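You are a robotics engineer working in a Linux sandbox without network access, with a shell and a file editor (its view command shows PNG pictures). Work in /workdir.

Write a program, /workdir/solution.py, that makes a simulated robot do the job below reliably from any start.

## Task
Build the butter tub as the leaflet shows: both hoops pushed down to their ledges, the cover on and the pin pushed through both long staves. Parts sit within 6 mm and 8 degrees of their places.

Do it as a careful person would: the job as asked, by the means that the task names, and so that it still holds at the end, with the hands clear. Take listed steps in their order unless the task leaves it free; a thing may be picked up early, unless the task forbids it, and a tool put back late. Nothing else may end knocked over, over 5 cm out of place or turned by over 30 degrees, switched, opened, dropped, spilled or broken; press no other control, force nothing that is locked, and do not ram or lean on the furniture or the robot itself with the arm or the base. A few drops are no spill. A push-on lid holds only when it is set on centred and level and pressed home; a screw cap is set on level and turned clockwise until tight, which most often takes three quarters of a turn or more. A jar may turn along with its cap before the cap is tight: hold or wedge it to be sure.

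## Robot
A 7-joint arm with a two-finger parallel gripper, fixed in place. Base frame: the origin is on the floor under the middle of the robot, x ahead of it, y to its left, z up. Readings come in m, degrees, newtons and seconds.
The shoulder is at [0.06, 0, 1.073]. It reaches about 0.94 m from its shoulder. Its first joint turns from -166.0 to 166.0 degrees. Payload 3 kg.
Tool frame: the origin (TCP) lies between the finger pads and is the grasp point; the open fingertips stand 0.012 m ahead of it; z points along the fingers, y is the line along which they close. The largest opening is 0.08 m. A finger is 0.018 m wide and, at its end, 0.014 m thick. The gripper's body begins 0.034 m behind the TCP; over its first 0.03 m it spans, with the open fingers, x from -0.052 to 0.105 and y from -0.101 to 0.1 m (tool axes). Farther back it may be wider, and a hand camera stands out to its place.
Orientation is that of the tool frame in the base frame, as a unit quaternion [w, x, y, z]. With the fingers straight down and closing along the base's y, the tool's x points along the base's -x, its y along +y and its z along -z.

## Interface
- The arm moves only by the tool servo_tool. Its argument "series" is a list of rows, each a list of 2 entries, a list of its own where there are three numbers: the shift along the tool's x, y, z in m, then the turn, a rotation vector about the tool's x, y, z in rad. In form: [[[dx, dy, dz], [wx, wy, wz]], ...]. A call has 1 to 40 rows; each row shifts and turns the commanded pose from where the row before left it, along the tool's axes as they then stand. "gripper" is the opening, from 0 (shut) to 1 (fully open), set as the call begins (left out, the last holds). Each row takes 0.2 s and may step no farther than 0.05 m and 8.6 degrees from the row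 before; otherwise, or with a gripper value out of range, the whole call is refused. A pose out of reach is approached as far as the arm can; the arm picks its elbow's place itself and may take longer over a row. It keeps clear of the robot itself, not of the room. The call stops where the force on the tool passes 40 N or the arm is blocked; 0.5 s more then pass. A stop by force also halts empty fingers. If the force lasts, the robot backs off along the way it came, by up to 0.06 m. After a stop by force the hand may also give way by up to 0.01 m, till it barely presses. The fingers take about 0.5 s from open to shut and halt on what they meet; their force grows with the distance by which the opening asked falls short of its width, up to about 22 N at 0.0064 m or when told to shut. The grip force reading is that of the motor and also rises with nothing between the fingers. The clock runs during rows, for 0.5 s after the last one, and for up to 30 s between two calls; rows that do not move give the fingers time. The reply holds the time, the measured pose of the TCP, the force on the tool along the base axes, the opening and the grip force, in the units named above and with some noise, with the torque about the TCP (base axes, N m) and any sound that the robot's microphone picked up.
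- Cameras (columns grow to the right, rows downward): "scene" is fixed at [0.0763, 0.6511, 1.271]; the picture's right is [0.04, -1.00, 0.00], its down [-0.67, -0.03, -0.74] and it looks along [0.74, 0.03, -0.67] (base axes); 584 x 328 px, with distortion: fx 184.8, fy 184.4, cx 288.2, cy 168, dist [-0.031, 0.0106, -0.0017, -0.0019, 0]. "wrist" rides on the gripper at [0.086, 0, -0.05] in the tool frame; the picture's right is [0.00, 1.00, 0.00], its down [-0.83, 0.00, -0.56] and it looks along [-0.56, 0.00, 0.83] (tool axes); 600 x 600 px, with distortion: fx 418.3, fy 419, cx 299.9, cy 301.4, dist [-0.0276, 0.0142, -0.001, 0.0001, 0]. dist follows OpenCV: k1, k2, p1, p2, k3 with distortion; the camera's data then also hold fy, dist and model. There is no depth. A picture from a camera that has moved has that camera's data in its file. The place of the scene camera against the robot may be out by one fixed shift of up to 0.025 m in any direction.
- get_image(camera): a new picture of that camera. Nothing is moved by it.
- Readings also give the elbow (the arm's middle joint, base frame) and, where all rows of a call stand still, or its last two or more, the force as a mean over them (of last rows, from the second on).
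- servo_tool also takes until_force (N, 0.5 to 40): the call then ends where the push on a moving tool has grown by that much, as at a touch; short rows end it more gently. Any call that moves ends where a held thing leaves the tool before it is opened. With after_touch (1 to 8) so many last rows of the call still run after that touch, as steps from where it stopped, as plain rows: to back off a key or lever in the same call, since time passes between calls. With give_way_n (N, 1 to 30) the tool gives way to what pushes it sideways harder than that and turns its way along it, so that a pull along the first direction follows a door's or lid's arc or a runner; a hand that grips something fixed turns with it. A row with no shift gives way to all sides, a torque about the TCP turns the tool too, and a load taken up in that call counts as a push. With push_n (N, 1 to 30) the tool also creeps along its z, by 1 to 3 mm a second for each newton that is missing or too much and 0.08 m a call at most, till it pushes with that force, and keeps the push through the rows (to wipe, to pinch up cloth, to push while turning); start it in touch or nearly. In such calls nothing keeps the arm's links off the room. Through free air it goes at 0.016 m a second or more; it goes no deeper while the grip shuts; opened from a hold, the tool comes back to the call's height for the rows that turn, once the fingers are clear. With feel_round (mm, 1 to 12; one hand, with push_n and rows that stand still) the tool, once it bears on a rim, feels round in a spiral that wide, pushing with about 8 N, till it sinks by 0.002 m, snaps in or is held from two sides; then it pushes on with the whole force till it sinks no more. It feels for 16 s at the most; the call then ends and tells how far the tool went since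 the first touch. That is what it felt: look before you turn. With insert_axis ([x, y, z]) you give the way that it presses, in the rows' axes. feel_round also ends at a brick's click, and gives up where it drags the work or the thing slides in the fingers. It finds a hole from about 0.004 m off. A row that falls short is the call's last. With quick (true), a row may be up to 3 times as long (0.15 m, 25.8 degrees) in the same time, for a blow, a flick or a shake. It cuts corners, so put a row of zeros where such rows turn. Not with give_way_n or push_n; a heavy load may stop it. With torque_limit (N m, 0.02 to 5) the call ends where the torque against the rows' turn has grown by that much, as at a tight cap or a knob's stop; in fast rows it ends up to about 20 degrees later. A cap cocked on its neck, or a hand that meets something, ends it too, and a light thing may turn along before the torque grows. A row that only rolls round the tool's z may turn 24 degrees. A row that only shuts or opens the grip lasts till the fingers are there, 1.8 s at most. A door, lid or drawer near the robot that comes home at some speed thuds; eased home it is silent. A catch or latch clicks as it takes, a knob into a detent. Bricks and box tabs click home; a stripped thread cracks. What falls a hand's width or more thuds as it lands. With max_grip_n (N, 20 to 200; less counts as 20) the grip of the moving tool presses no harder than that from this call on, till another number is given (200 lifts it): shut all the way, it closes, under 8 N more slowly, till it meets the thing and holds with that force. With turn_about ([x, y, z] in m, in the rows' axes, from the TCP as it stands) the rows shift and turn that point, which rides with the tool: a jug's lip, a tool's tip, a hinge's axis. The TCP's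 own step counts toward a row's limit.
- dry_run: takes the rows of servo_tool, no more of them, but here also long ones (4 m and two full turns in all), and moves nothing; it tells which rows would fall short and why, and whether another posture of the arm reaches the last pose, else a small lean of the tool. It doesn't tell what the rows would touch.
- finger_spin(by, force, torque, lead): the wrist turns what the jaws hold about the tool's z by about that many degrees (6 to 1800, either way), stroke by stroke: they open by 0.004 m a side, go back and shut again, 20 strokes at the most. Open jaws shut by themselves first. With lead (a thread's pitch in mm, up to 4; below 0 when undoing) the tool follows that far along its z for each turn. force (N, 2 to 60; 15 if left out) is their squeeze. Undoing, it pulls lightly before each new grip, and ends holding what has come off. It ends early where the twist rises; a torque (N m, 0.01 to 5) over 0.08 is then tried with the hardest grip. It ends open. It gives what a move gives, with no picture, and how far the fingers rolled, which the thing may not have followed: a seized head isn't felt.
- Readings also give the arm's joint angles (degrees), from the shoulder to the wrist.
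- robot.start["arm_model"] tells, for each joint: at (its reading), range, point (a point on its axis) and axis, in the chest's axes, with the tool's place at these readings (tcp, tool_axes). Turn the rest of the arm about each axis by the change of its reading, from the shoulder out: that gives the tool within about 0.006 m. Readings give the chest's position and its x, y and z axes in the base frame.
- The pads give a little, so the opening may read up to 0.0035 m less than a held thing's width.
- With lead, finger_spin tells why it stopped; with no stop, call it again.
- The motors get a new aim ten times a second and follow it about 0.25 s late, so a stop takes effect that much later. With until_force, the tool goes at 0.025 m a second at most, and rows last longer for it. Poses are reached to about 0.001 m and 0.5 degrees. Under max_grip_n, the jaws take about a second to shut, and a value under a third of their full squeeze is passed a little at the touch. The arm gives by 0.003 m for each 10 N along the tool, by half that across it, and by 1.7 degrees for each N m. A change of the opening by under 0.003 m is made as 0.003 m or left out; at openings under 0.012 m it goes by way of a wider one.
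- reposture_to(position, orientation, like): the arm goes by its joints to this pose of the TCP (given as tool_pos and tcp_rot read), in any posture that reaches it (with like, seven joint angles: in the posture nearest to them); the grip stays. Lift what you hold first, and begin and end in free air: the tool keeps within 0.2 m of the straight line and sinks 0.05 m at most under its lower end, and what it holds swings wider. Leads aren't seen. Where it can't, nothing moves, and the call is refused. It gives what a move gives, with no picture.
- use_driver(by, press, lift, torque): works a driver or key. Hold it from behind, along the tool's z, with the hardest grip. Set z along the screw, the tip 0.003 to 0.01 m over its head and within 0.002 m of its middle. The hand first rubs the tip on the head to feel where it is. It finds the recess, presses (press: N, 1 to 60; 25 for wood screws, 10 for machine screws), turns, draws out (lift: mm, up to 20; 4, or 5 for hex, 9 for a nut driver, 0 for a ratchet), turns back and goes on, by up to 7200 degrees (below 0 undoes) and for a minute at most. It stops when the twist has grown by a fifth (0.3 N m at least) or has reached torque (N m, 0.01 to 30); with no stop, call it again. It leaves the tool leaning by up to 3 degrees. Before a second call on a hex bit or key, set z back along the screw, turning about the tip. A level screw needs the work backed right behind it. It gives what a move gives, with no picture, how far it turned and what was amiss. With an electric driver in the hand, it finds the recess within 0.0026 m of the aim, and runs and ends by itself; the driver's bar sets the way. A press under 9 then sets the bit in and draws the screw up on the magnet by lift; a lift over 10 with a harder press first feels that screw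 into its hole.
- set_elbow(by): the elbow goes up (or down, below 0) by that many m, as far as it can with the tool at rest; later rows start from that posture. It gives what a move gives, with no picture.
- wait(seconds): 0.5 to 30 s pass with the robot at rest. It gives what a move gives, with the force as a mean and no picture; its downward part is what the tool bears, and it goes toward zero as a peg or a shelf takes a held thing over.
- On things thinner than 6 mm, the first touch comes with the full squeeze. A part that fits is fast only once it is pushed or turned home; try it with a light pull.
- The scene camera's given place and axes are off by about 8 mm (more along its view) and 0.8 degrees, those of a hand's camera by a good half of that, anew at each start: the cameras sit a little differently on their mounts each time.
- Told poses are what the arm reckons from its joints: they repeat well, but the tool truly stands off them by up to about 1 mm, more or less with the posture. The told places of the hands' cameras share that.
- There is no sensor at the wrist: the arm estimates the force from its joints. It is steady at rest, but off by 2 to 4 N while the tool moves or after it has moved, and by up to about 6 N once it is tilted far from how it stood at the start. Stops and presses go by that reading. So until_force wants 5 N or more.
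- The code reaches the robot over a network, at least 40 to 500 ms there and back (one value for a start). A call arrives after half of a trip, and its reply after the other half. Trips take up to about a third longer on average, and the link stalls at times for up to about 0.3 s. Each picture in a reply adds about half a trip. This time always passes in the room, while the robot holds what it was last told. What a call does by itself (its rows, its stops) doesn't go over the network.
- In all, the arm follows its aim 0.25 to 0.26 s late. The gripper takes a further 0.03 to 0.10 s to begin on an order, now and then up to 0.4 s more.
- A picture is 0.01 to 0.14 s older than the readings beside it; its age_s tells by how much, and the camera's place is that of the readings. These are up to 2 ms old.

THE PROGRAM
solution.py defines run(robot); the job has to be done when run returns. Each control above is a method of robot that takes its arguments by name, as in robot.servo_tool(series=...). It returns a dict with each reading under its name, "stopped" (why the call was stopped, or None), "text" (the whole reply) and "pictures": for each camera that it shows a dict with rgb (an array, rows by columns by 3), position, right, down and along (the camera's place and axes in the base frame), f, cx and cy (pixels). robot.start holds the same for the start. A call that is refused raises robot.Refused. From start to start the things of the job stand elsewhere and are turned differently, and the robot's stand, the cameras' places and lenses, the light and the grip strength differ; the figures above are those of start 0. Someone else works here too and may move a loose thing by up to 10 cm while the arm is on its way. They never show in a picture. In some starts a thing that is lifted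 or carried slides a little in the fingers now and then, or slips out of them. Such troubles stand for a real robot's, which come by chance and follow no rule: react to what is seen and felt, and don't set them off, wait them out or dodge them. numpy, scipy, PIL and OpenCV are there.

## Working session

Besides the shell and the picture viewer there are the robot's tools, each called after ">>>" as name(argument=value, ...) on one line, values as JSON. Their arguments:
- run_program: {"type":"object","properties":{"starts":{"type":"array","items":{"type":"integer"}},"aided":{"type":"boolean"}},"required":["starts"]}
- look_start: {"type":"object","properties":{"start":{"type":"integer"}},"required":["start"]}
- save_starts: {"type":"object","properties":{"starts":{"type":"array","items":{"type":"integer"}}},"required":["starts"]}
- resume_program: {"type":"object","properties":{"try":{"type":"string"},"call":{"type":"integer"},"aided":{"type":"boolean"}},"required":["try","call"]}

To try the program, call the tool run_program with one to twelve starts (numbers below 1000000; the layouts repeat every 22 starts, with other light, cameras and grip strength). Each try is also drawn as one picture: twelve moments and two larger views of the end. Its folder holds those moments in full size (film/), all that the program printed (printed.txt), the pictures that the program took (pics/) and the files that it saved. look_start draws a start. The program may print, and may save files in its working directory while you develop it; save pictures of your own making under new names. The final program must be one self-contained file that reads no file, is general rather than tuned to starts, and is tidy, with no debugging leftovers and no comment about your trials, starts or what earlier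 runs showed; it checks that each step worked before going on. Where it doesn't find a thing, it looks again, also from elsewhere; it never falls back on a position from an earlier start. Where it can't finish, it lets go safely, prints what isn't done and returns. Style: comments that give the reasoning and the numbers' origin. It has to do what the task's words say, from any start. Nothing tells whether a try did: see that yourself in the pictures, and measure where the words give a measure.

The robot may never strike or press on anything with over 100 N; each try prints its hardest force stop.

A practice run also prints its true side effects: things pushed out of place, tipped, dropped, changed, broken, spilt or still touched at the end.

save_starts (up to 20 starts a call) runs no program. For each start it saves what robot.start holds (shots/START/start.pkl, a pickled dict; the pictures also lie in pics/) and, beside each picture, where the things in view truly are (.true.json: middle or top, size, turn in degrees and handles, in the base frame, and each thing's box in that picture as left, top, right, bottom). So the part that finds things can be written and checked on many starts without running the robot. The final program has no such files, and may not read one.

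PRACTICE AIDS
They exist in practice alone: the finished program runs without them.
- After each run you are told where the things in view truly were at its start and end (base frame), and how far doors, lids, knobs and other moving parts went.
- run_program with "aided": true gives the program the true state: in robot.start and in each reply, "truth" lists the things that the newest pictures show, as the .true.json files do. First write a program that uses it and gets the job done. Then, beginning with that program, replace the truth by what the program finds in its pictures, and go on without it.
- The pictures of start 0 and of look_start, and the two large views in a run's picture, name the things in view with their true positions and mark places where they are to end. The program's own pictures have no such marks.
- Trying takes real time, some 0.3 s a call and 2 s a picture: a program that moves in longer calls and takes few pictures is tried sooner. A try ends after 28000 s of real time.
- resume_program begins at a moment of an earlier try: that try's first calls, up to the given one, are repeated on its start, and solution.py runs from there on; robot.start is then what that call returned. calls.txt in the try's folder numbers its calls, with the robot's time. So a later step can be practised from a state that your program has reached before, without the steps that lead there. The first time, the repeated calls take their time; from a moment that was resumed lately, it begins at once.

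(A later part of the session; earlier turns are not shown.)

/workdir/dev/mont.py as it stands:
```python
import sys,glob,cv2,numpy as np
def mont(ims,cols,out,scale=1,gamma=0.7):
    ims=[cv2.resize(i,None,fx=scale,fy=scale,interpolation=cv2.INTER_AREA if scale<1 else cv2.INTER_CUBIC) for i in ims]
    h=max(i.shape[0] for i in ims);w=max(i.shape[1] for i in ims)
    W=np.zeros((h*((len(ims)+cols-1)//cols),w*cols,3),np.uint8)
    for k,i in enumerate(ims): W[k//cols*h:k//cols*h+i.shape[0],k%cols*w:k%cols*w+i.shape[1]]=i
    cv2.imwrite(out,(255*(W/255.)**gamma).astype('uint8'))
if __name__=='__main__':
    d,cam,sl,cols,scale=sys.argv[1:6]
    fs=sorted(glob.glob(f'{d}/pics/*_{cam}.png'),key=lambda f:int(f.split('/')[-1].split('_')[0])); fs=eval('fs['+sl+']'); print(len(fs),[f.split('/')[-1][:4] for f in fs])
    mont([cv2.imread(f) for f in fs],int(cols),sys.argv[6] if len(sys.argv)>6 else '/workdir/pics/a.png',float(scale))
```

>>> run_program(starts=[0,7], aided=true)

```text
start 0: the program ran to its end; ended at 95 s after 72 calls; force stops 0; side effects: none; picture: runs/007_start0/film.png
truly, at the start (base frame, m): long stave middle [0.381, 0.594, 0.734], turned 12.0 degrees; short stave middle [0.177, 0.463, 0.731], turned -53.0 degrees; short stave middle [0.421, 0.486, 0.754], turned -147.0 degrees; short stave middle [0.349, 0.367, 0.753], turned -148.0 degrees; short stave middle [0.483, 0.135, 0.746], turned 120.0 degrees; long stave middle [0.245, 0.66, 0.727], turned -30.0 degrees; short stave middle [0.477, 0.227, 0.736], turned 48.0 degrees; short stave middle [0.402, 0.523, 0.792], turned -112.0 degrees; short stave middle [0.457, 0.205, 0.753], turned 139.0 degrees; short stave middle [0.5, 0.316, 0.792], turned -115.0 degrees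; light hoop middle [0.735, 0.149, 0.738], turned -45.0 degrees; dark hoop middle [0.756, -0.138, 0.738], turned -125.0 degrees; tub cover middle [0.897, 0.043, 0.746], turned -67.0 degrees; locking pin middle [0.575, 0.455, 0.733], turned -128.0 degrees; stave board middle [0.559, 0.219, 0.736], turned -45.0 degrees; tub bottom middle [0.594, 0.255, 0.744], turned -45.0 degrees
truly, at the end (base frame, m): long stave middle [0.381, 0.594, 0.734], turned 12.0 degrees; short stave middle [0.177, 0.463, 0.731], turned -53.0 degrees; short stave middle [0.421, 0.486, 0.754], turned -147.0 degrees; short stave middle [0.349, 0.367, 0.753], turned -148.0 degrees; short stave middle [0.483, 0.135, 0.746], turned 120.0 degrees; long stave middle [0.245, 0.66, 0.727], turned -30.0 degrees; short stave middle [0.477, 0.227, 0.736], turned 48.0 degrees; short stave middle [0.402, 0.523, 0.792], turned -112.0 degrees; short stave middle [0.457, 0.205, 0.753], turned 139.0 degrees; short stave middle [0.5, 0.316, 0.792], turned -115.0 degrees; light hoop middle [0.735, 0.149, 0.738], turned -45.0 degrees; dark hoop middle [0.756, -0.138, 0.738], turned -125.0 degrees; tub cover middle [0.897, 0.043, 0.746], turned -67.0 degrees; locking pin middle [0.575, 0.455, 0.733], turned -128.0 degrees; tub bottom middle [0.594, 0.255, 0.744], turned -45.0 degrees; stave board middle [0.559, 0.219, 0.736], turned -45.0 degrees
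cal True [ 14. -21.   3. 160. 125.  27.  42.] 3.1511425971984863
cal True [ 24.  15.  -4. 110.  -8.  56. -95.] 7.581450700759888
cal True [ 38.   9.  -8. 118.   9.  58.  57.] 10.584296226501465
cal True [24. 33. -3. 79.  9. 96. 13.] 13.545200824737549
-0.52 0.0 [-0.52  0.    0.39] [56. 37. 14. 70. 10. 90. 53.] 15.794990539550781
-0.52 -0.2 [-0.52 -0.2   0.39] [ 67.  19.  25.  98. -17.  94.  14.] 17.82224988937378
-0.39 -0.2 [-0.39 -0.2   0.39] [ 50.  -4.  14. 125.  10.  76.  28.] 19.72936725616455
-0.39 0.0 [-0.39 -0.    0.39] [ 44.  16.   9. 104.  25.  69.  57.] 21.512909412384033
-0.26 0.0 [-0.26  0.    0.39] [38. 19.  2. 98. 23. 80. 40.] 23.177526473999023
-0.26 -0.2 [-0.26 -0.2   0.39] [ 45.  -7.  10. 128.  -3.  79.   3.] 25.274248838424683
-0.13 -0.2 [-0.13 -0.2   0.39] [ 38.  -8.   2. 130.  -8.  77. -10.] 27.15439772605896
-0.13 0.0 [-0.13  0.    0.39] [ 43.  13.   9. 110. -38.  71. -46.] 29.239142417907715
0.02 0.0 [0.02 0.   0.39] [ 34.  18.   3. 102. -33.  71. -52.] 31.546343326568604
0.02 -0.2 [ 0.02 -0.2   0.39] [ 26.  -2.  -3. 123. -12.  76. -26.] 33.56911849975586
0.19 -0.2 [ 0.19 -0.2   0.39] [ 17.  11. -10. 108. -15.  74. -45.] 35.477070331573486
0.19 0.0 [0.19 0.   0.39] [ 27.  23.  -7.  96. -31.  60. -73.] 37.22796845436096
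0.36 0.0 [0.36 0.   0.39] [ 13.  35.  -6.  79. -26.  52. -97.] 39.480437994003296
0.36 -0.2 [ 0.36 -0.2   0.39] [  8.  28. -13.  85. -13.  73. -67.] 41.257670640945435
0.3 [ 0.3 -0.1  0.4] [  5.  21.  -3.  90.  11.  53. -68.] 43.25960612297058
0.15 [ 0.15 -0.1   0.4 ] [ 10.  13.  -1. 100.  18.  60. -40.] 45.0656201839447
0.0 [ 0.  -0.1  0.4] [ 20.  -2.   6. 121.   4.  46. -26.] 47.364362716674805
-0.15 [-0.15 -0.1   0.4 ] [ 24.  -8.  11. 127.  20.  46.  -2.] 49.37357473373413

start 7: the program ran to its end; ended at 91 s after 78 calls; force stops 0; side effects: none; picture: runs/007_start7/film.png
truly, at the start (base frame, m): long stave middle [0.232, 0.793, 0.733], turned -30.0 degrees; short stave middle [0.361, 0.587, 0.758], turned -135.0 degrees; short stave middle [0.171, 0.704, 0.736], turned 20.0 degrees; short stave middle [0.441, 0.536, 0.736], turned -11.0 degrees; short stave middle [0.24, 0.559, 0.792], turned -45.0 degrees; long stave middle [0.255, 0.721, 0.766], turned -135.0 degrees; short stave middle [0.456, 0.737, 0.727], turned 155.0 degrees; short stave middle [0.395, 0.705, 0.736], turned -77.0 degrees; short stave middle [0.163, 0.636, 0.792], turned -45.0 degrees; short stave middle [0.224, 0.646, 0.751], turned -126.0 degrees; light hoop middle [0.665, 0.361, 0.738], turned -45.0 degrees; dark hoop middle [0.719, 0.07, 0.738], turned 30.0 degrees; tub cover middle [0.82, 0.253, 0.746], turned 40.0 degrees; locking pin middle [0.501, 0.287, 0.738], turned 118.0 degrees
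truly, at the end (base frame, m): long stave middle [0.232, 0.793, 0.733], turned -30.0 degrees; short stave middle [0.361, 0.587, 0.758], turned -135.0 degrees; short stave middle [0.171, 0.704, 0.736], turned 20.0 degrees; short stave middle [0.441, 0.536, 0.736], turned -11.0 degrees; short stave middle [0.24, 0.559, 0.792], turned -45.0 degrees; long stave middle [0.255, 0.721, 0.766], turned -135.0 degrees; short stave middle [0.456, 0.737, 0.727], turned 155.0 degrees; short stave middle [0.395, 0.705, 0.736], turned -77.0 degrees; short stave middle [0.163, 0.636, 0.792], turned -45.0 degrees; short stave middle [0.224, 0.646, 0.751], turned -126.0 degrees; light hoop middle [0.665, 0.361, 0.738], turned -45.0 degrees; tub cover middle [0.82, 0.253, 0.746], turned 40.0 degrees; tub bottom middle [0.523, 0.467, 0.744], turned -45.0 degrees; stave board middle [0.488, 0.431, 0.736], turned -45.0 degrees
cal True [ 29. -11.  16. 148. 140.  20.  23.] 5.602317571640015
cal True [ 46.  22.  -7.  98.  -6.  61. -79.] 9.340980768203735
cal True [52. 23. -2. 98. 10. 62. 76.] 12.870707750320435
cal True [ 38.  52.   6.  46.   6. 109.  18.] 14.891098499298096
-0.52 0.0 [-0.52  0.    0.39] [79. 48. -7. 56. 31. 63. 99.] 17.767964124679565
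-0.52 -0.2 [-0.52 -0.2   0.39] [85. 34. -2. 74. 20. 77. 64.] 19.38465690612793
-0.39 -0.2 [-0.39 -0.2   0.39] [78. 24. -3. 88. 16. 80. 46.] 20.987759828567505
-0.39 0.0 [-0.39  0.    0.39] [71. 41. -9. 67. 35. 72. 77.] 22.65494966506958
-0.26 0.0 [-0.26  0.    0.39] [62. 39. -9. 68. 33. 82. 59.] 24.567803859710693
-0.26 -0.2 [-0.26 -0.2   0.39] [73. 21. -2. 92.  2. 88. 18.] 26.39348864555359
-0.13 -0.2 [-0.13 -0.2   0.39] [ 66.  13.  -4. 104.  -3.  84.   3.] 28.16731357574463
-0.13 0.0 [-0.13  0.    0.39] [37. 31. 10. 83. 26. 74. 59.] 30.179712295532227
0.02 0.0 [0.02 0.   0.39] [27. 29.  6. 86. 32. 74. 55.] 32.04919958114624
0.02 -0.2 [ 0.02 -0.2   0.39] [ 28.   8.  10. 110.   9.  81.  11.] 34.01503276824951
0.19 -0.2 [ 0.19 -0.2   0.39] [19. 16.  4. 99.  5. 87. -4.] 36.06515097618103
0.19 0.0 [0.19 0.   0.39] [ 32.  34.  12.  77. -36.  79. -56.] 38.29798674583435
0.36 0.0 [0.36 0.   0.39] [ 20.  37.   9.  74. -36.  69. -74.] 40.443148136138916
0.36 -0.2 [ 0.36 -0.2   0.39] [ 12.  20.   5.  95. -18.  77. -45.] 42.59829926490784
0.3 [ 0.3 -0.1  0.4] [ 12.  17.  11.  96.  -2.  49. -42.] 44.892253160476685
0.15 [ 0.15 -0.1   0.4 ] [ 16.  14.  15. 100.  11.  54. -16.] 47.167919635772705
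0.0 [-0.  -0.1  0.4] [ 24.   9.  19. 108.  12.  48.   5.] 48.976454734802246
-0.15 [-0.15 -0.1   0.4 ] [ 37.  12.  22. 103.  -8.  50.  27.] 51.34066891670227
```

```bash
cd /workdir && python3 dev/mont.py runs/007_start7 wrist 2:22 5 0.55 && sed -i "s/; print('cal'.*$//; s/; print(x,y,v is not None.*$//; s/; print(x,v is not None.*$//" solution.py && tail -12 solution.py
```

```text
20 ['005_', '010_', '017_', '023_', '027_', '033_', '036_', '040_', '043_', '047_', '050_', '054_', '057_', '061_', '064_', '068_', '071_', '075_', '079_', '082_']
    obs=np.array([box((-2000,2000),(-2000,2000),(0,940))]); obs=np.concatenate([obs,ROBOT_BULK,placed(B,np.array([box((-200,500),(120,500),(0,280))]))])
    if arm.T[2,3]<1.05: arm.servo(shifted(arm.T,[0,0,1.05-arm.T[2,3]]))
    P=lambda *a: apply(B,a)
    n=0
    for eye,rolls in [((0,-0.17,0.33),[0,20*DEG,-20*DEG]),((0.15,-0.03,0.33),[90*DEG,70*DEG,110*DEG]),((-0.15,-0.03,0.33),[-90*DEG,-70*DEG,-110*DEG]),((0,0.02,0.36),[np.pi,160*DEG,-160*DEG])]:
        v=look(arm,P(*eye),P(0,0,0.02),obs,rolls)
    for x in (-0.52,-0.39,-0.26,-0.13,0.02,0.19,0.36):
        for y,ty in ((-0.2,-0.1),(0.0,0.05))[::1 if n%2 else -1]:
            v=look(arm,P(x,y,0.39),P(x*0.92,ty,0),obs)
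        n+=1
    for x in (0.3,0.15,0.0,-0.15):
        v=look(arm,P(x,-0.1,0.40),P(x*0.8,0.25,0.1),obs)
```

View /workdir/pics/a.png

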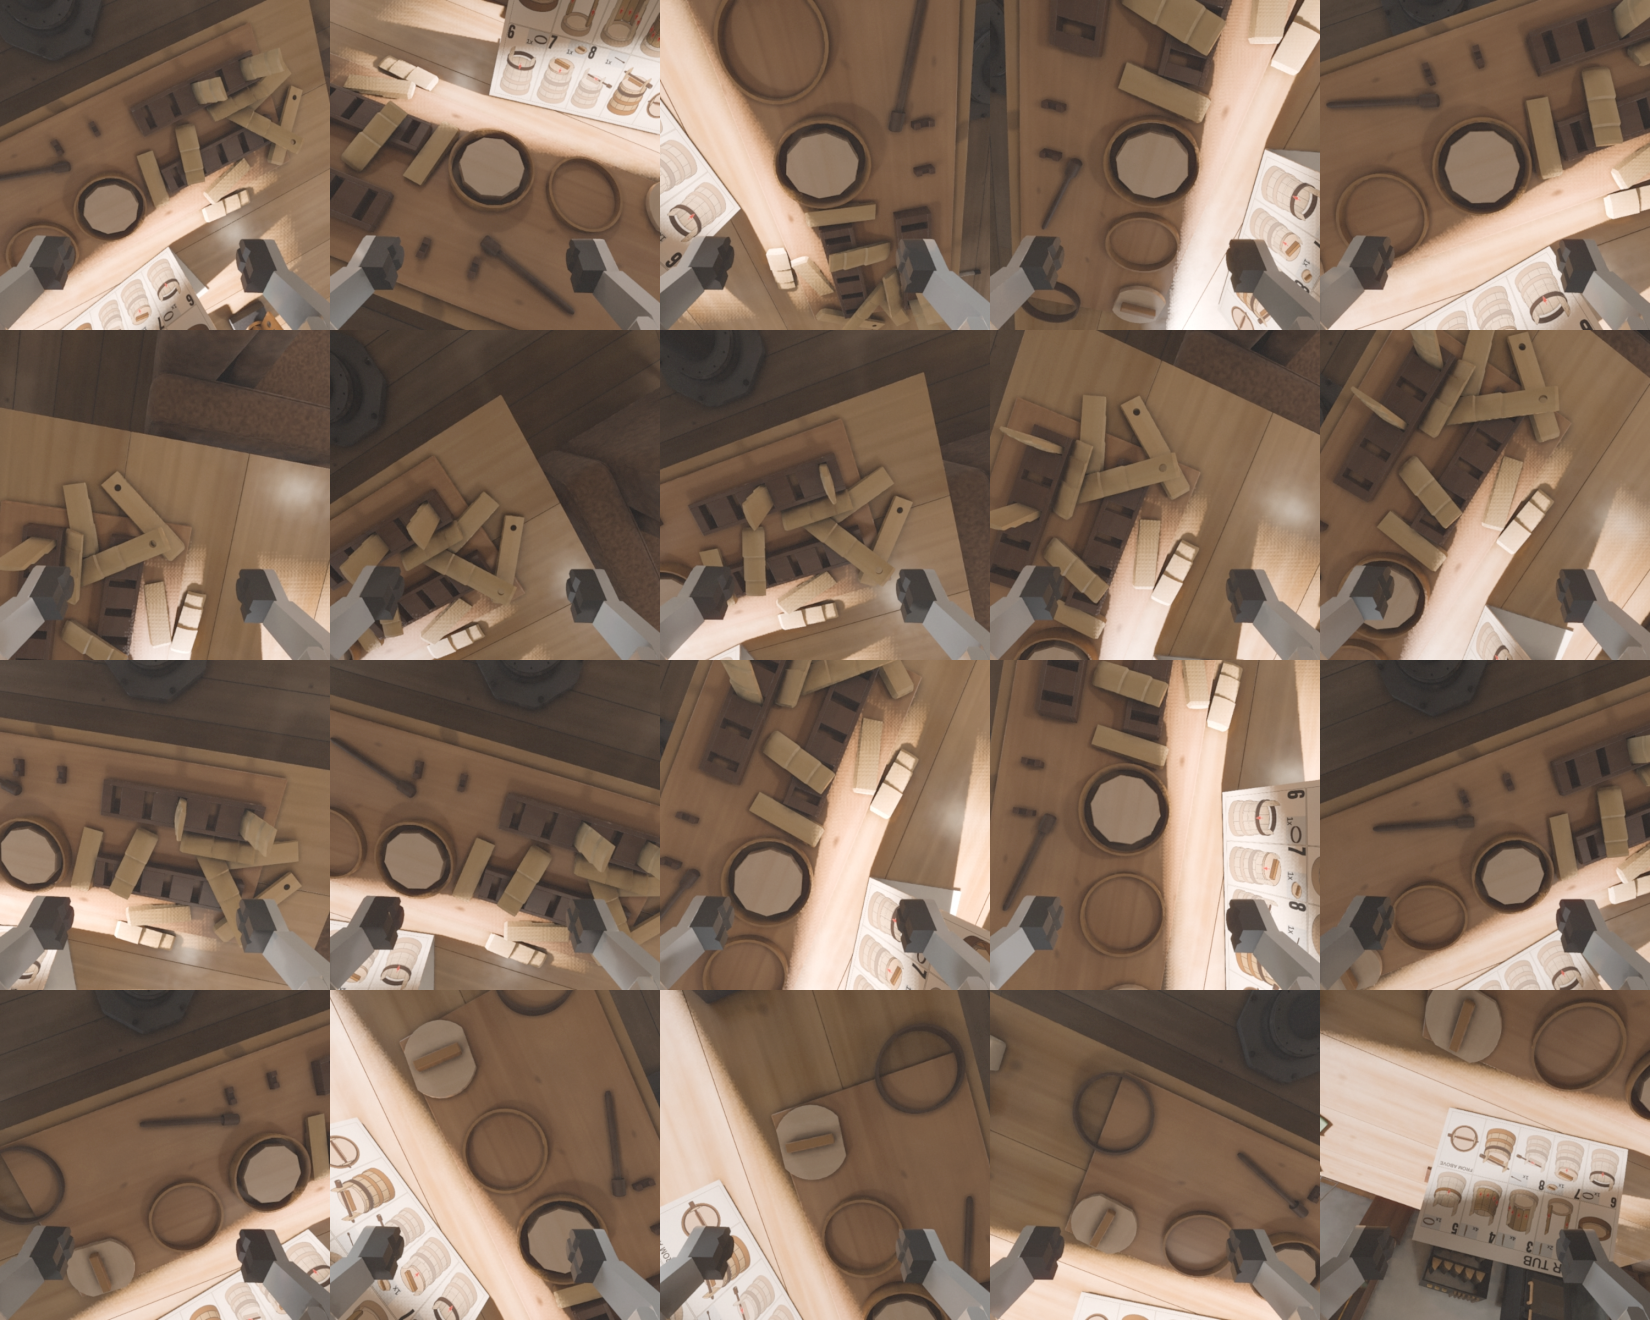

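>>> run_program(starts=[111,112,113,114,115,119,120,121,123,128], aided=true)

```text
start 111: the program ran to its end; ended at 95 s after 68 calls; force stops 0; side effects: none; picture: runs/008_start111/film.png
truly, at the start (base frame, m): long stave middle [0.029, 0.752, 0.725], turned -12.0 degrees; short stave middle [0.191, 0.496, 0.736], turned -82.0 degrees; short stave middle [-0.018, 0.654, 0.753], turned 100.0 degrees; short stave middle [0.234, 0.662, 0.736], turned -149.0 degrees; short stave middle [0.089, 0.553, 0.775], turned -16.0 degrees; long stave middle [0.183, 0.736, 0.735], turned -94.0 degrees; short stave middle [0.056, 0.596, 0.784], turned 10.0 degrees; short stave middle [0.012, 0.56, 0.794], turned -45.0 degrees; short stave middle [-0.099, 0.668, 0.732], turned 135.0 degrees; short stave middle [0.271, 0.613, 0.792], turned -123.0 degrees; light hoop middle [0.516, 0.314, 0.738], turned -51.0 degrees; dark hoop middle [0.484, 0.103, 0.738], turned -45.0 degrees; tub cover middle [0.612, 0.202, 0.746], turned -45.0 degrees; locking pin middle [0.276, 0.266, 0.737], turned 83.0 degrees; tub bottom middle [0.346, 0.431, 0.744], turned -45.0 degrees; stave board middle [0.311, 0.396, 0.736], turned -45.0 degrees
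truly, at the end (base frame, m): long stave middle [0.029, 0.752, 0.725], turned -12.0 degrees; short stave middle [0.191, 0.496, 0.736], turned -82.0 degrees; short stave middle [-0.018, 0.654, 0.753], turned 100.0 degrees; short stave middle [0.234, 0.662, 0.736], turned -149.0 degrees; short stave middle [0.089, 0.553, 0.775], turned -16.0 degrees; long stave middle [0.183, 0.736, 0.735], turned -94.0 degrees; short stave middle [0.056, 0.596, 0.784], turned 10.0 degrees; short stave middle [0.012, 0.56, 0.794], turned -45.0 degrees; short stave middle [-0.099, 0.668, 0.732], turned 135.0 degrees; short stave middle [0.271, 0.613, 0.792], turned -123.0 degrees; light hoop middle [0.516, 0.314, 0.738], turned -51.0 degrees; dark hoop middle [0.484, 0.103, 0.738], turned -45.0 degrees; tub cover middle [0.612, 0.202, 0.746], turned -45.0 degrees; locking pin middle [0.276, 0.266, 0.737], turned 83.0 degrees; tub bottom middle [0.346, 0.431, 0.744], turned -45.0 degrees; stave board middle [0.311, 0.396, 0.736], turned -45.0 degrees

start 112: the program ran to its end; ended at 72 s after 66 calls; force stops 0; side effects: none; picture: runs/008_start112/film.png
truly, at the start (base frame, m): long stave middle [0.191, 0.665, 0.82], turned -45.0 degrees; short stave middle [0.363, 0.591, 0.736], turned 84.0 degrees; short stave middle [0.046, 0.61, 0.732], turned -37.0 degrees; short stave middle [0.265, 0.449, 0.756], turned 45.0 degrees; short stave middle [0.165, 0.686, 0.792], turned -34.0 degrees; long stave middle [0.13, 0.641, 0.734], turned -6.0 degrees; short stave middle [0.269, 0.724, 0.736], turned -104.0 degrees; short stave middle [0.214, 0.554, 0.792], turned -88.0 degrees; short stave middle [0.209, 0.723, 0.792], turned 76.0 degrees; short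 stave middle [0.305, 0.478, 0.754], turned 58.0 degrees; light hoop middle [0.571, 0.25, 0.738], turned -22.0 degrees; dark hoop middle [0.617, 0.008, 0.738], turned 95.0 degrees; tub cover middle [0.784, 0.115, 0.746], turned 91.0 degrees; locking pin middle [0.33, 0.292, 0.747], turned -45.0 degrees; tub bottom middle [0.453, 0.396, 0.744], turned -45.0 degrees; stave board middle [0.417, 0.361, 0.736], turned -45.0 degrees
truly, at the end (base frame, m): long stave middle [0.191, 0.665, 0.82], turned -45.0 degrees; short stave middle [0.363, 0.591, 0.736], turned 84.0 degrees; short stave middle [0.046, 0.61, 0.732], turned -37.0 degrees; short stave middle [0.265, 0.449, 0.756], turned 45.0 degrees; short stave middle [0.165, 0.686, 0.792], turned -34.0 degrees; long stave middle [0.13, 0.641, 0.734], turned -6.0 degrees; short stave middle [0.269, 0.724, 0.736], turned -104.0 degrees; short stave middle [0.214, 0.554, 0.792], turned -88.0 degrees; short stave middle [0.209, 0.723, 0.792], turned 76.0 degrees; short stave middle [0.305, 0.478, 0.754], turned 58.0 degrees; light hoop middle [0.571, 0.25, 0.738], turned -22.0 degrees; dark hoop middle [0.617, 0.008, 0.738], turned 95.0 degrees; tub cover middle [0.784, 0.115, 0.746], turned 91.0 degrees; locking pin middle [0.33, 0.292, 0.747], turned -45.0 degrees; tub bottom middle [0.453, 0.396, 0.744], turned -45.0 degrees; stave board middle [0.417, 0.361, 0.736], turned -45.0 degrees

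start 113: the program ran to its end; ended at 69 s after 71 calls; force stops 0; side effects: none; picture: runs/008_start113/film.png
truly, at the start (base frame, m): long stave middle [0.12, 0.554, 0.728], turned -74.0 degrees; short stave middle [0.595, 0.145, 0.736], turned 82.0 degrees; short stave middle [0.556, 0.49, 0.736], turned -47.0 degrees; short stave middle [0.513, 0.538, 0.792], turned -118.0 degrees; short stave middle [0.318, 0.474, 0.755], turned 45.0 degrees; long stave middle [0.235, 0.499, 0.756], turned 88.0 degrees; short stave middle [0.357, 0.427, 0.754], turned -139.0 degrees; short stave middle [0.508, 0.397, 0.792], turned -92.0 degrees; short stave middle [0.421, 0.641, 0.736], turned -131.0 degrees; short stave middle [0.28, 0.642, 0.73], turned -35.0 degrees; light hoop middle [0.735, 0.219, 0.738], turned -45.0 degrees; dark hoop middle [0.736, -0.011, 0.738], turned 34.0 degrees; tub cover middle [0.931, 0.09, 0.746], turned 139.0 degrees; locking pin middle [0.471, 0.222, 0.747], turned -45.0 degrees; stave board middle [0.559, 0.29, 0.736], turned -45.0 degrees; tub bottom middle [0.594, 0.325, 0.744], turned -45.0 degrees
truly, at the end (base frame, m): long stave middle [0.12, 0.554, 0.728], turned -74.0 degrees; short stave middle [0.595, 0.145, 0.736], turned 82.0 degrees; short stave middle [0.556, 0.49, 0.736], turned -47.0 degrees; short stave middle [0.513, 0.538, 0.792], turned -118.0 degrees; short stave middle [0.318, 0.474, 0.755], turned 45.0 degrees; long stave middle [0.235, 0.499, 0.756], turned 88.0 degrees; short stave middle [0.357, 0.427, 0.754], turned -139.0 degrees; short stave middle [0.508, 0.397, 0.792], turned -92.0 degrees; short stave middle [0.421, 0.641, 0.736], turned -131.0 degrees; short stave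 middle [0.28, 0.642, 0.73], turned -35.0 degrees; light hoop middle [0.735, 0.219, 0.738], turned -45.0 degrees; dark hoop middle [0.736, -0.011, 0.738], turned 34.0 degrees; tub cover middle [0.931, 0.09, 0.746], turned 139.0 degrees; locking pin middle [0.471, 0.222, 0.747], turned -45.0 degrees; tub bottom middle [0.594, 0.325, 0.744], turned -45.0 degrees; stave board middle [0.559, 0.29, 0.736], turned -45.0 degrees

start 114: the program ran to its end; ended at 69 s after 66 calls; force stops 0; side effects: none; picture: runs/008_start114/film.png
truly, at the start (base frame, m): long stave middle [0.432, 0.504, 0.751], turned 45.0 degrees; short stave middle [0.093, 0.629, 0.731], turned 71.0 degrees; short stave middle [0.439, 0.597, 0.735], turned 45.0 degrees; short stave middle [0.378, 0.387, 0.736], turned 26.0 degrees; short stave middle [0.107, 0.545, 0.729], turned -63.0 degrees; long stave middle [0.117, 0.683, 0.727], turned -1.0 degrees; short stave middle [0.348, 0.677, 0.733], turned 45.0 degrees; short stave middle [0.29, 0.633, 0.75], turned -145.0 degrees; short stave middle [0.317, 0.488, 0.758], turned -135.0 degrees; short stave middle [0.24, 0.503, 0.792], turned -92.0 degrees; light hoop middle [0.695, 0.231, 0.738], turned 72.0 degrees; dark hoop middle [0.678, -0.046, 0.738], turned -128.0 degrees; tub cover middle [0.855, 0.096, 0.746], turned -68.0 degrees; locking pin middle [0.401, 0.222, 0.747], turned -45.0 degrees; tub bottom middle [0.523, 0.325, 0.744], turned -45.0 degrees; stave board middle [0.488, 0.29, 0.736], turned -45.0 degrees
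truly, at the end (base frame, m): long stave middle [0.432, 0.504, 0.751], turned 45.0 degrees; short stave middle [0.093, 0.629, 0.731], turned 71.0 degrees; short stave middle [0.439, 0.597, 0.735], turned 45.0 degrees; short stave middle [0.378, 0.387, 0.736], turned 26.0 degrees; short stave middle [0.107, 0.545, 0.729], turned -63.0 degrees; long stave middle [0.117, 0.683, 0.727], turned -1.0 degrees; short stave middle [0.348, 0.677, 0.733], turned 45.0 degrees; short stave middle [0.29, 0.633, 0.75], turned -145.0 degrees; short stave middle [0.317, 0.488, 0.758], turned -135.0 degrees; short stave middle [0.24, 0.503, 0.792], turned -92.0 degrees; light hoop middle [0.695, 0.231, 0.738], turned 72.0 degrees; dark hoop middle [0.678, -0.046, 0.738], turned -128.0 degrees; tub cover middle [0.855, 0.096, 0.746], turned -68.0 degrees; locking pin middle [0.401, 0.222, 0.747], turned -45.0 degrees; tub bottom middle [0.523, 0.325, 0.744], turned -45.0 degrees; stave board middle [0.488, 0.29, 0.736], turned -45.0 degrees

start 115: the program ran to its end; ended at 82 s after 75 calls; force stops 0; side effects: none; picture: runs/008_start115/film.png
truly, at the start (base frame, m): long stave middle [0.202, 0.815, 0.725], turned -45.0 degrees; short stave middle [0.444, 0.377, 0.736], turned -91.0 degrees; short stave middle [0.546, 0.587, 0.736], turned 102.0 degrees; short stave middle [0.552, 0.26, 0.736], turned -97.0 degrees; short stave middle [0.186, 0.677, 0.736], turned 135.0 degrees; long stave middle [0.395, 0.569, 0.759], turned 163.0 degrees; short stave middle [0.308, 0.571, 0.792], turned -71.0 degrees; short stave middle [0.403, 0.445, 0.752], turned -41.0 degrees; short stave middle [0.294, 0.715, 0.759], turned -138.0 degrees; short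 stave middle [0.403, 0.731, 0.736], turned -118.0 degrees; light hoop middle [0.753, 0.347, 0.738], turned -135.0 degrees; dark hoop middle [0.623, 0.137, 0.738], turned 132.0 degrees; tub cover middle [0.825, 0.083, 0.745], turned 105.0 degrees; locking pin middle [0.436, 0.328, 0.747], turned -45.0 degrees; stave board middle [0.523, 0.396, 0.736], turned -45.0 degrees
truly, at the end (base frame, m): long stave middle [0.202, 0.815, 0.725], turned -45.0 degrees; short stave middle [0.444, 0.377, 0.736], turned -91.0 degrees; short stave middle [0.546, 0.587, 0.736], turned 102.0 degrees; short stave middle [0.552, 0.26, 0.736], turned -97.0 degrees; short stave middle [0.186, 0.677, 0.736], turned 135.0 degrees; long stave middle [0.395, 0.569, 0.759], turned 163.0 degrees; short stave middle [0.308, 0.571, 0.792], turned -71.0 degrees; short stave middle [0.403, 0.445, 0.752], turned -41.0 degrees; short stave middle [0.294, 0.715, 0.759], turned -138.0 degrees; short stave middle [0.403, 0.731, 0.736], turned -118.0 degrees; light hoop middle [0.753, 0.347, 0.738], turned -135.0 degrees; dark hoop middle [0.623, 0.137, 0.738], turned 132.0 degrees; tub cover middle [0.825, 0.083, 0.745], turned 105.0 degrees; locking pin middle [0.436, 0.328, 0.747], turned -45.0 degrees; tub bottom middle [0.559, 0.431, 0.744], turned -45.0 degrees; stave board middle [0.523, 0.396, 0.736], turned -45.0 degrees

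start 119: the program ran to its end; ended at 72 s after 70 calls; force stops 0; side effects: none; picture: runs/008_start119/film.png
truly, at the start (base frame, m): long stave middle [0.284, 0.334, 0.767], turned -137.0 degrees; short stave middle [0.287, 0.389, 0.792], turned 120.0 degrees; short stave middle [0.315, 0.539, 0.753], turned 45.0 degrees; short stave middle [0.166, 0.548, 0.736], turned 154.0 degrees; short stave middle [0.205, 0.382, 0.792], turned -45.0 degrees; long stave middle [0.31, 0.58, 0.82], turned 140.0 degrees; short stave middle [0.292, 0.314, 0.759], turned 69.0 degrees; short stave middle [0.419, 0.384, 0.792], turned -21.0 degrees; short stave middle [0.233, 0.628, 0.736], turned 83.0 degrees; short stave middle [0.223, 0.46, 0.792], turned 71.0 degrees; light hoop middle [0.664, 0.189, 0.738], turned -158.0 degrees; dark hoop middle [0.556, -0.006, 0.738], turned -111.0 degrees; tub cover middle [0.824, 0.009, 0.745], turned 1.0 degrees; locking pin middle [0.365, 0.186, 0.747], turned -45.0 degrees; stave board middle [0.452, 0.255, 0.736], turned -45.0 degrees
truly, at the end (base frame, m): long stave middle [0.284, 0.334, 0.767], turned -137.0 degrees; short stave middle [0.287, 0.389, 0.792], turned 120.0 degrees; short stave middle [0.315, 0.539, 0.753], turned 45.0 degrees; short stave middle [0.166, 0.548, 0.736], turned 154.0 degrees; short stave middle [0.205, 0.382, 0.792], turned -45.0 degrees; long stave middle [0.31, 0.58, 0.82], turned 140.0 degrees; short stave middle [0.292, 0.314, 0.759], turned 69.0 degrees; short stave middle [0.419, 0.384, 0.792], turned -21.0 degrees; short stave middle [0.233, 0.628, 0.736], turned 83.0 degrees; short stave middle [0.223, 0.46, 0.792], turned 71.0 degrees; light hoop middle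 [0.664, 0.189, 0.738], turned -158.0 degrees; dark hoop middle [0.556, -0.006, 0.738], turned -111.0 degrees; tub cover middle [0.824, 0.009, 0.745], turned 1.0 degrees; locking pin middle [0.365, 0.186, 0.747], turned -45.0 degrees; tub bottom middle [0.488, 0.29, 0.744], turned -45.0 degrees; stave board middle [0.452, 0.255, 0.736], turned -45.0 degrees

start 120: the program ran to its end; ended at 63 s after 64 calls; force stops 0; side effects: none; picture: runs/008_start120/film.png
truly, at the start (base frame, m): long stave middle [0.227, 0.729, 0.744], turned 146.0 degrees; short stave middle [0.125, 0.68, 0.726], turned 59.0 degrees; short stave middle [0.343, 0.491, 0.736], turned 174.0 degrees; short stave middle [0.201, 0.554, 0.759], turned -160.0 degrees; short stave middle [0.443, 0.366, 0.761], turned -159.0 degrees; long stave middle [0.3, 0.746, 0.734], turned -34.0 degrees; short stave middle [0.302, 0.398, 0.759], turned 129.0 degrees; short stave middle [0.178, 0.591, 0.78], turned 50.0 degrees; short stave middle [0.143, 0.552, 0.793], turned -42.0 degrees; short stave middle [0.389, 0.654, 0.736], turned 81.0 degrees; light hoop middle [0.665, 0.29, 0.738], turned -45.0 degrees; dark hoop middle [0.718, -0.005, 0.738], turned 43.0 degrees; tub cover middle [0.765, 0.182, 0.746], turned 128.0 degrees; locking pin middle [0.523, 0.192, 0.738], turned -42.0 degrees; tub bottom middle [0.523, 0.396, 0.744], turned -45.0 degrees; stave board middle [0.488, 0.361, 0.736], turned -45.0 degrees
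truly, at the end (base frame, m): long stave middle [0.227, 0.729, 0.744], turned 146.0 degrees; short stave middle [0.125, 0.68, 0.726], turned 59.0 degrees; short stave middle [0.343, 0.491, 0.736], turned 174.0 degrees; short stave middle [0.201, 0.554, 0.759], turned -160.0 degrees; short stave middle [0.443, 0.366, 0.761], turned -159.0 degrees; long stave middle [0.3, 0.746, 0.734], turned -34.0 degrees; short stave middle [0.302, 0.398, 0.759], turned 129.0 degrees; short stave middle [0.178, 0.591, 0.78], turned 50.0 degrees; short stave middle [0.143, 0.552, 0.793], turned -42.0 degrees; short stave middle [0.389, 0.654, 0.736], turned 81.0 degrees; light hoop middle [0.665, 0.29, 0.738], turned -45.0 degrees; tub bottom middle [0.523, 0.396, 0.744], turned -45.0 degrees; stave board middle [0.488, 0.361, 0.736], turned -45.0 degrees

start 121: the program ran to its end; ended at 73 s after 68 calls; force stops 0; side effects: none; picture: runs/008_start121/film.png
truly, at the start (base frame, m): long stave middle [0.264, 0.619, 0.761], turned 45.0 degrees; short stave middle [0.304, 0.544, 0.759], turned 41.0 degrees; short stave middle [0.334, 0.363, 0.792], turned -63.0 degrees; short stave middle [0.354, 0.419, 0.736], turned -66.0 degrees; short stave middle [0.438, 0.535, 0.736], turned -35.0 degrees; long stave middle [0.106, 0.733, 0.727], turned -26.0 degrees; short stave middle [0.269, 0.758, 0.735], turned 73.0 degrees; short stave middle [0.377, 0.652, 0.733], turned 45.0 degrees; short stave middle [0.184, 0.632, 0.756], turned 135.0 degrees; short stave middle [0.167, 0.576, 0.737], turned 141.0 degrees; light hoop middle [0.544, 0.174, 0.738], turned 52.0 degrees; dark hoop middle [0.669, -0.051, 0.737], turned 6.0 degrees; tub cover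 middle [0.791, 0.133, 0.746], turned 46.0 degrees; locking pin middle [0.365, 0.257, 0.747], turned -45.0 degrees
truly, at the end (base frame, m): long stave middle [0.264, 0.619, 0.761], turned 45.0 degrees; short stave middle [0.304, 0.544, 0.759], turned 41.0 degrees; short stave middle [0.334, 0.363, 0.792], turned -63.0 degrees; short stave middle [0.354, 0.419, 0.736], turned -66.0 degrees; short stave middle [0.438, 0.535, 0.736], turned -35.0 degrees; long stave middle [0.106, 0.733, 0.727], turned -26.0 degrees; short stave middle [0.269, 0.758, 0.735], turned 73.0 degrees; short stave middle [0.377, 0.652, 0.733], turned 45.0 degrees; short stave middle [0.184, 0.632, 0.756], turned 135.0 degrees; short stave middle [0.167, 0.576, 0.737], turned 141.0 degrees; light hoop middle [0.544, 0.174, 0.738], turned 52.0 degrees; tub cover middle [0.791, 0.133, 0.746], turned 46.0 degrees; locking pin middle [0.365, 0.257, 0.747], turned -45.0 degrees; tub bottom middle [0.488, 0.361, 0.744], turned -45.0 degrees; stave board middle [0.452, 0.325, 0.736], turned -45.0 degrees

start 123: the program ran to its end; ended at 90 s after 67 calls; force stops 0; side effects: none; picture: runs/008_start123/film.png
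truly, at the start (base frame, m): long stave middle [0.439, -0.161, 0.759], turned -45.0 degrees; short stave middle [0.366, -0.287, 0.792], turned -28.0 degrees; short stave middle [0.572, -0.311, 0.74], turned 10.0 degrees; short stave middle [0.322, -0.418, 0.765], turned 63.0 degrees; short stave middle [0.487, -0.347, 0.755], turned 122.0 degrees; long stave middle [0.518, -0.426, 0.737], turned -68.0 degrees; short stave middle [0.187, -0.434, 0.736], turned -9.0 degrees; short stave middle [0.508, -0.083, 0.782], turned -119.0 degrees; short stave middle [0.562, -0.14, 0.734], turned -143.0 degrees; short stave middle [0.633, -0.225, 0.737], turned 94.0 degrees; light hoop middle [0.187, -0.649, 0.738], turned -116.0 degrees; dark hoop middle [-0.008, -0.559, 0.738], turned 92.0 degrees; tub cover middle [0.02, -0.831, 0.746], turned -44.0 degrees; locking pin middle [0.186, -0.365, 0.747], turned -135.0 degrees; stave board middle [0.255, -0.453, 0.736], turned -135.0 degrees; tub bottom middle [0.29, -0.488, 0.744], turned -135.0 degrees
truly, at the end (base frame, m): long stave middle [0.439, -0.161, 0.759], turned -45.0 degrees; short stave middle [0.366, -0.287, 0.792], turned -28.0 degrees; short stave middle [0.572, -0.311, 0.74], turned 10.0 degrees; short stave middle [0.322, -0.418, 0.765], turned 63.0 degrees; short stave middle [0.487, -0.347, 0.755], turned 122.0 degrees; long stave middle [0.518, -0.426, 0.737], turned -68.0 degrees; short stave middle [0.187, -0.434, 0.736], turned -9.0 degrees; short stave middle [0.508, -0.083, 0.782], turned -119.0 degrees; short stave middle [0.562, -0.14, 0.734], turned -143.0 degrees; short stave middle [0.633, -0.225, 0.737], turned 94.0 degrees; light hoop middle [0.187, -0.649, 0.738], turned -116.0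 degrees; dark hoop middle [-0.008, -0.559, 0.738], turned 92.0 degrees; tub cover middle [0.02, -0.831, 0.746], turned -44.0 degrees; locking pin middle [0.186, -0.365, 0.747], turned -135.0 degrees; tub bottom middle [0.29, -0.488, 0.744], turned -135.0 degrees; stave board middle [0.255, -0.453, 0.736], turned -135.0 degrees

start 128: the program ran to its end; ended at 104 s after 71 calls; force stops 0; side effects: none; picture: runs/008_start128/film.png
truly, at the start (base frame, m): long stave middle [0.138, 0.756, 0.736], turned -121.0 degrees; short stave middle [0.413, 0.662, 0.747], turned -94.0 degrees; short stave middle [0.353, 0.773, 0.737], turned 125.0 degrees; short stave middle [0.445, 0.688, 0.736], turned 86.0 degrees; short stave middle [0.119, 0.69, 0.731], turned -58.0 degrees; long stave middle [0.207, 0.841, 0.733], turned 135.0 degrees; short stave middle [0.14, 0.8, 0.727], turned -105.0 degrees; short stave middle [0.307, 0.697, 0.759], turned -130.0 degrees; short stave middle [0.237, 0.655, 0.737], turned 135.0 degrees; short stave middle [0.362, 0.534, 0.736], turned 75.0 degrees; light hoop middle [0.665, 0.361, 0.738], turned -45.0 degrees; dark hoop middle [0.714, 0.105, 0.738], turned 44.0 degrees; tub cover middle [0.827, 0.213, 0.746], turned 59.0 degrees; locking pin middle [0.482, 0.341, 0.738], turned 133.0 degrees; stave board middle [0.488, 0.431, 0.736], turned -45.0 degrees; tub bottom middle [0.523, 0.467, 0.744], turned -45.0 degrees
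truly, at the end (base frame, m): long stave middle [0.138, 0.756, 0.736], turned -121.0 degrees; short stave middle [0.413, 0.662, 0.747], turned -94.0 degrees; short stave middle [0.353, 0.773, 0.737], turned 125.0 degrees; short stave middle [0.445, 0.688, 0.736], turned 86.0 degrees; short stave middle [0.119, 0.69, 0.731], turned -58.0 degrees; long stave middle [0.207, 0.841, 0.733], turned 135.0 degrees; short stave middle [0.14, 0.8, 0.727], turned -105.0 degrees; short stave middle [0.307, 0.697, 0.759], turned -130.0 degrees; short stave middle [0.237, 0.655, 0.737], turned 135.0 degrees; short stave middle [0.362, 0.534, 0.736], turned 75.0 degrees; light hoop middle [0.665, 0.361, 0.738], turned -45.0 degrees; dark hoop middle [0.714, 0.105, 0.738], turned 44.0 degrees; locking pin middle [0.482, 0.341, 0.738], turned 133.0 degrees; tub bottom middle [0.523, 0.467, 0.744], turned -45.0 degrees; stave board middle [0.488, 0.431, 0.736], turned -45.0 degrees
```

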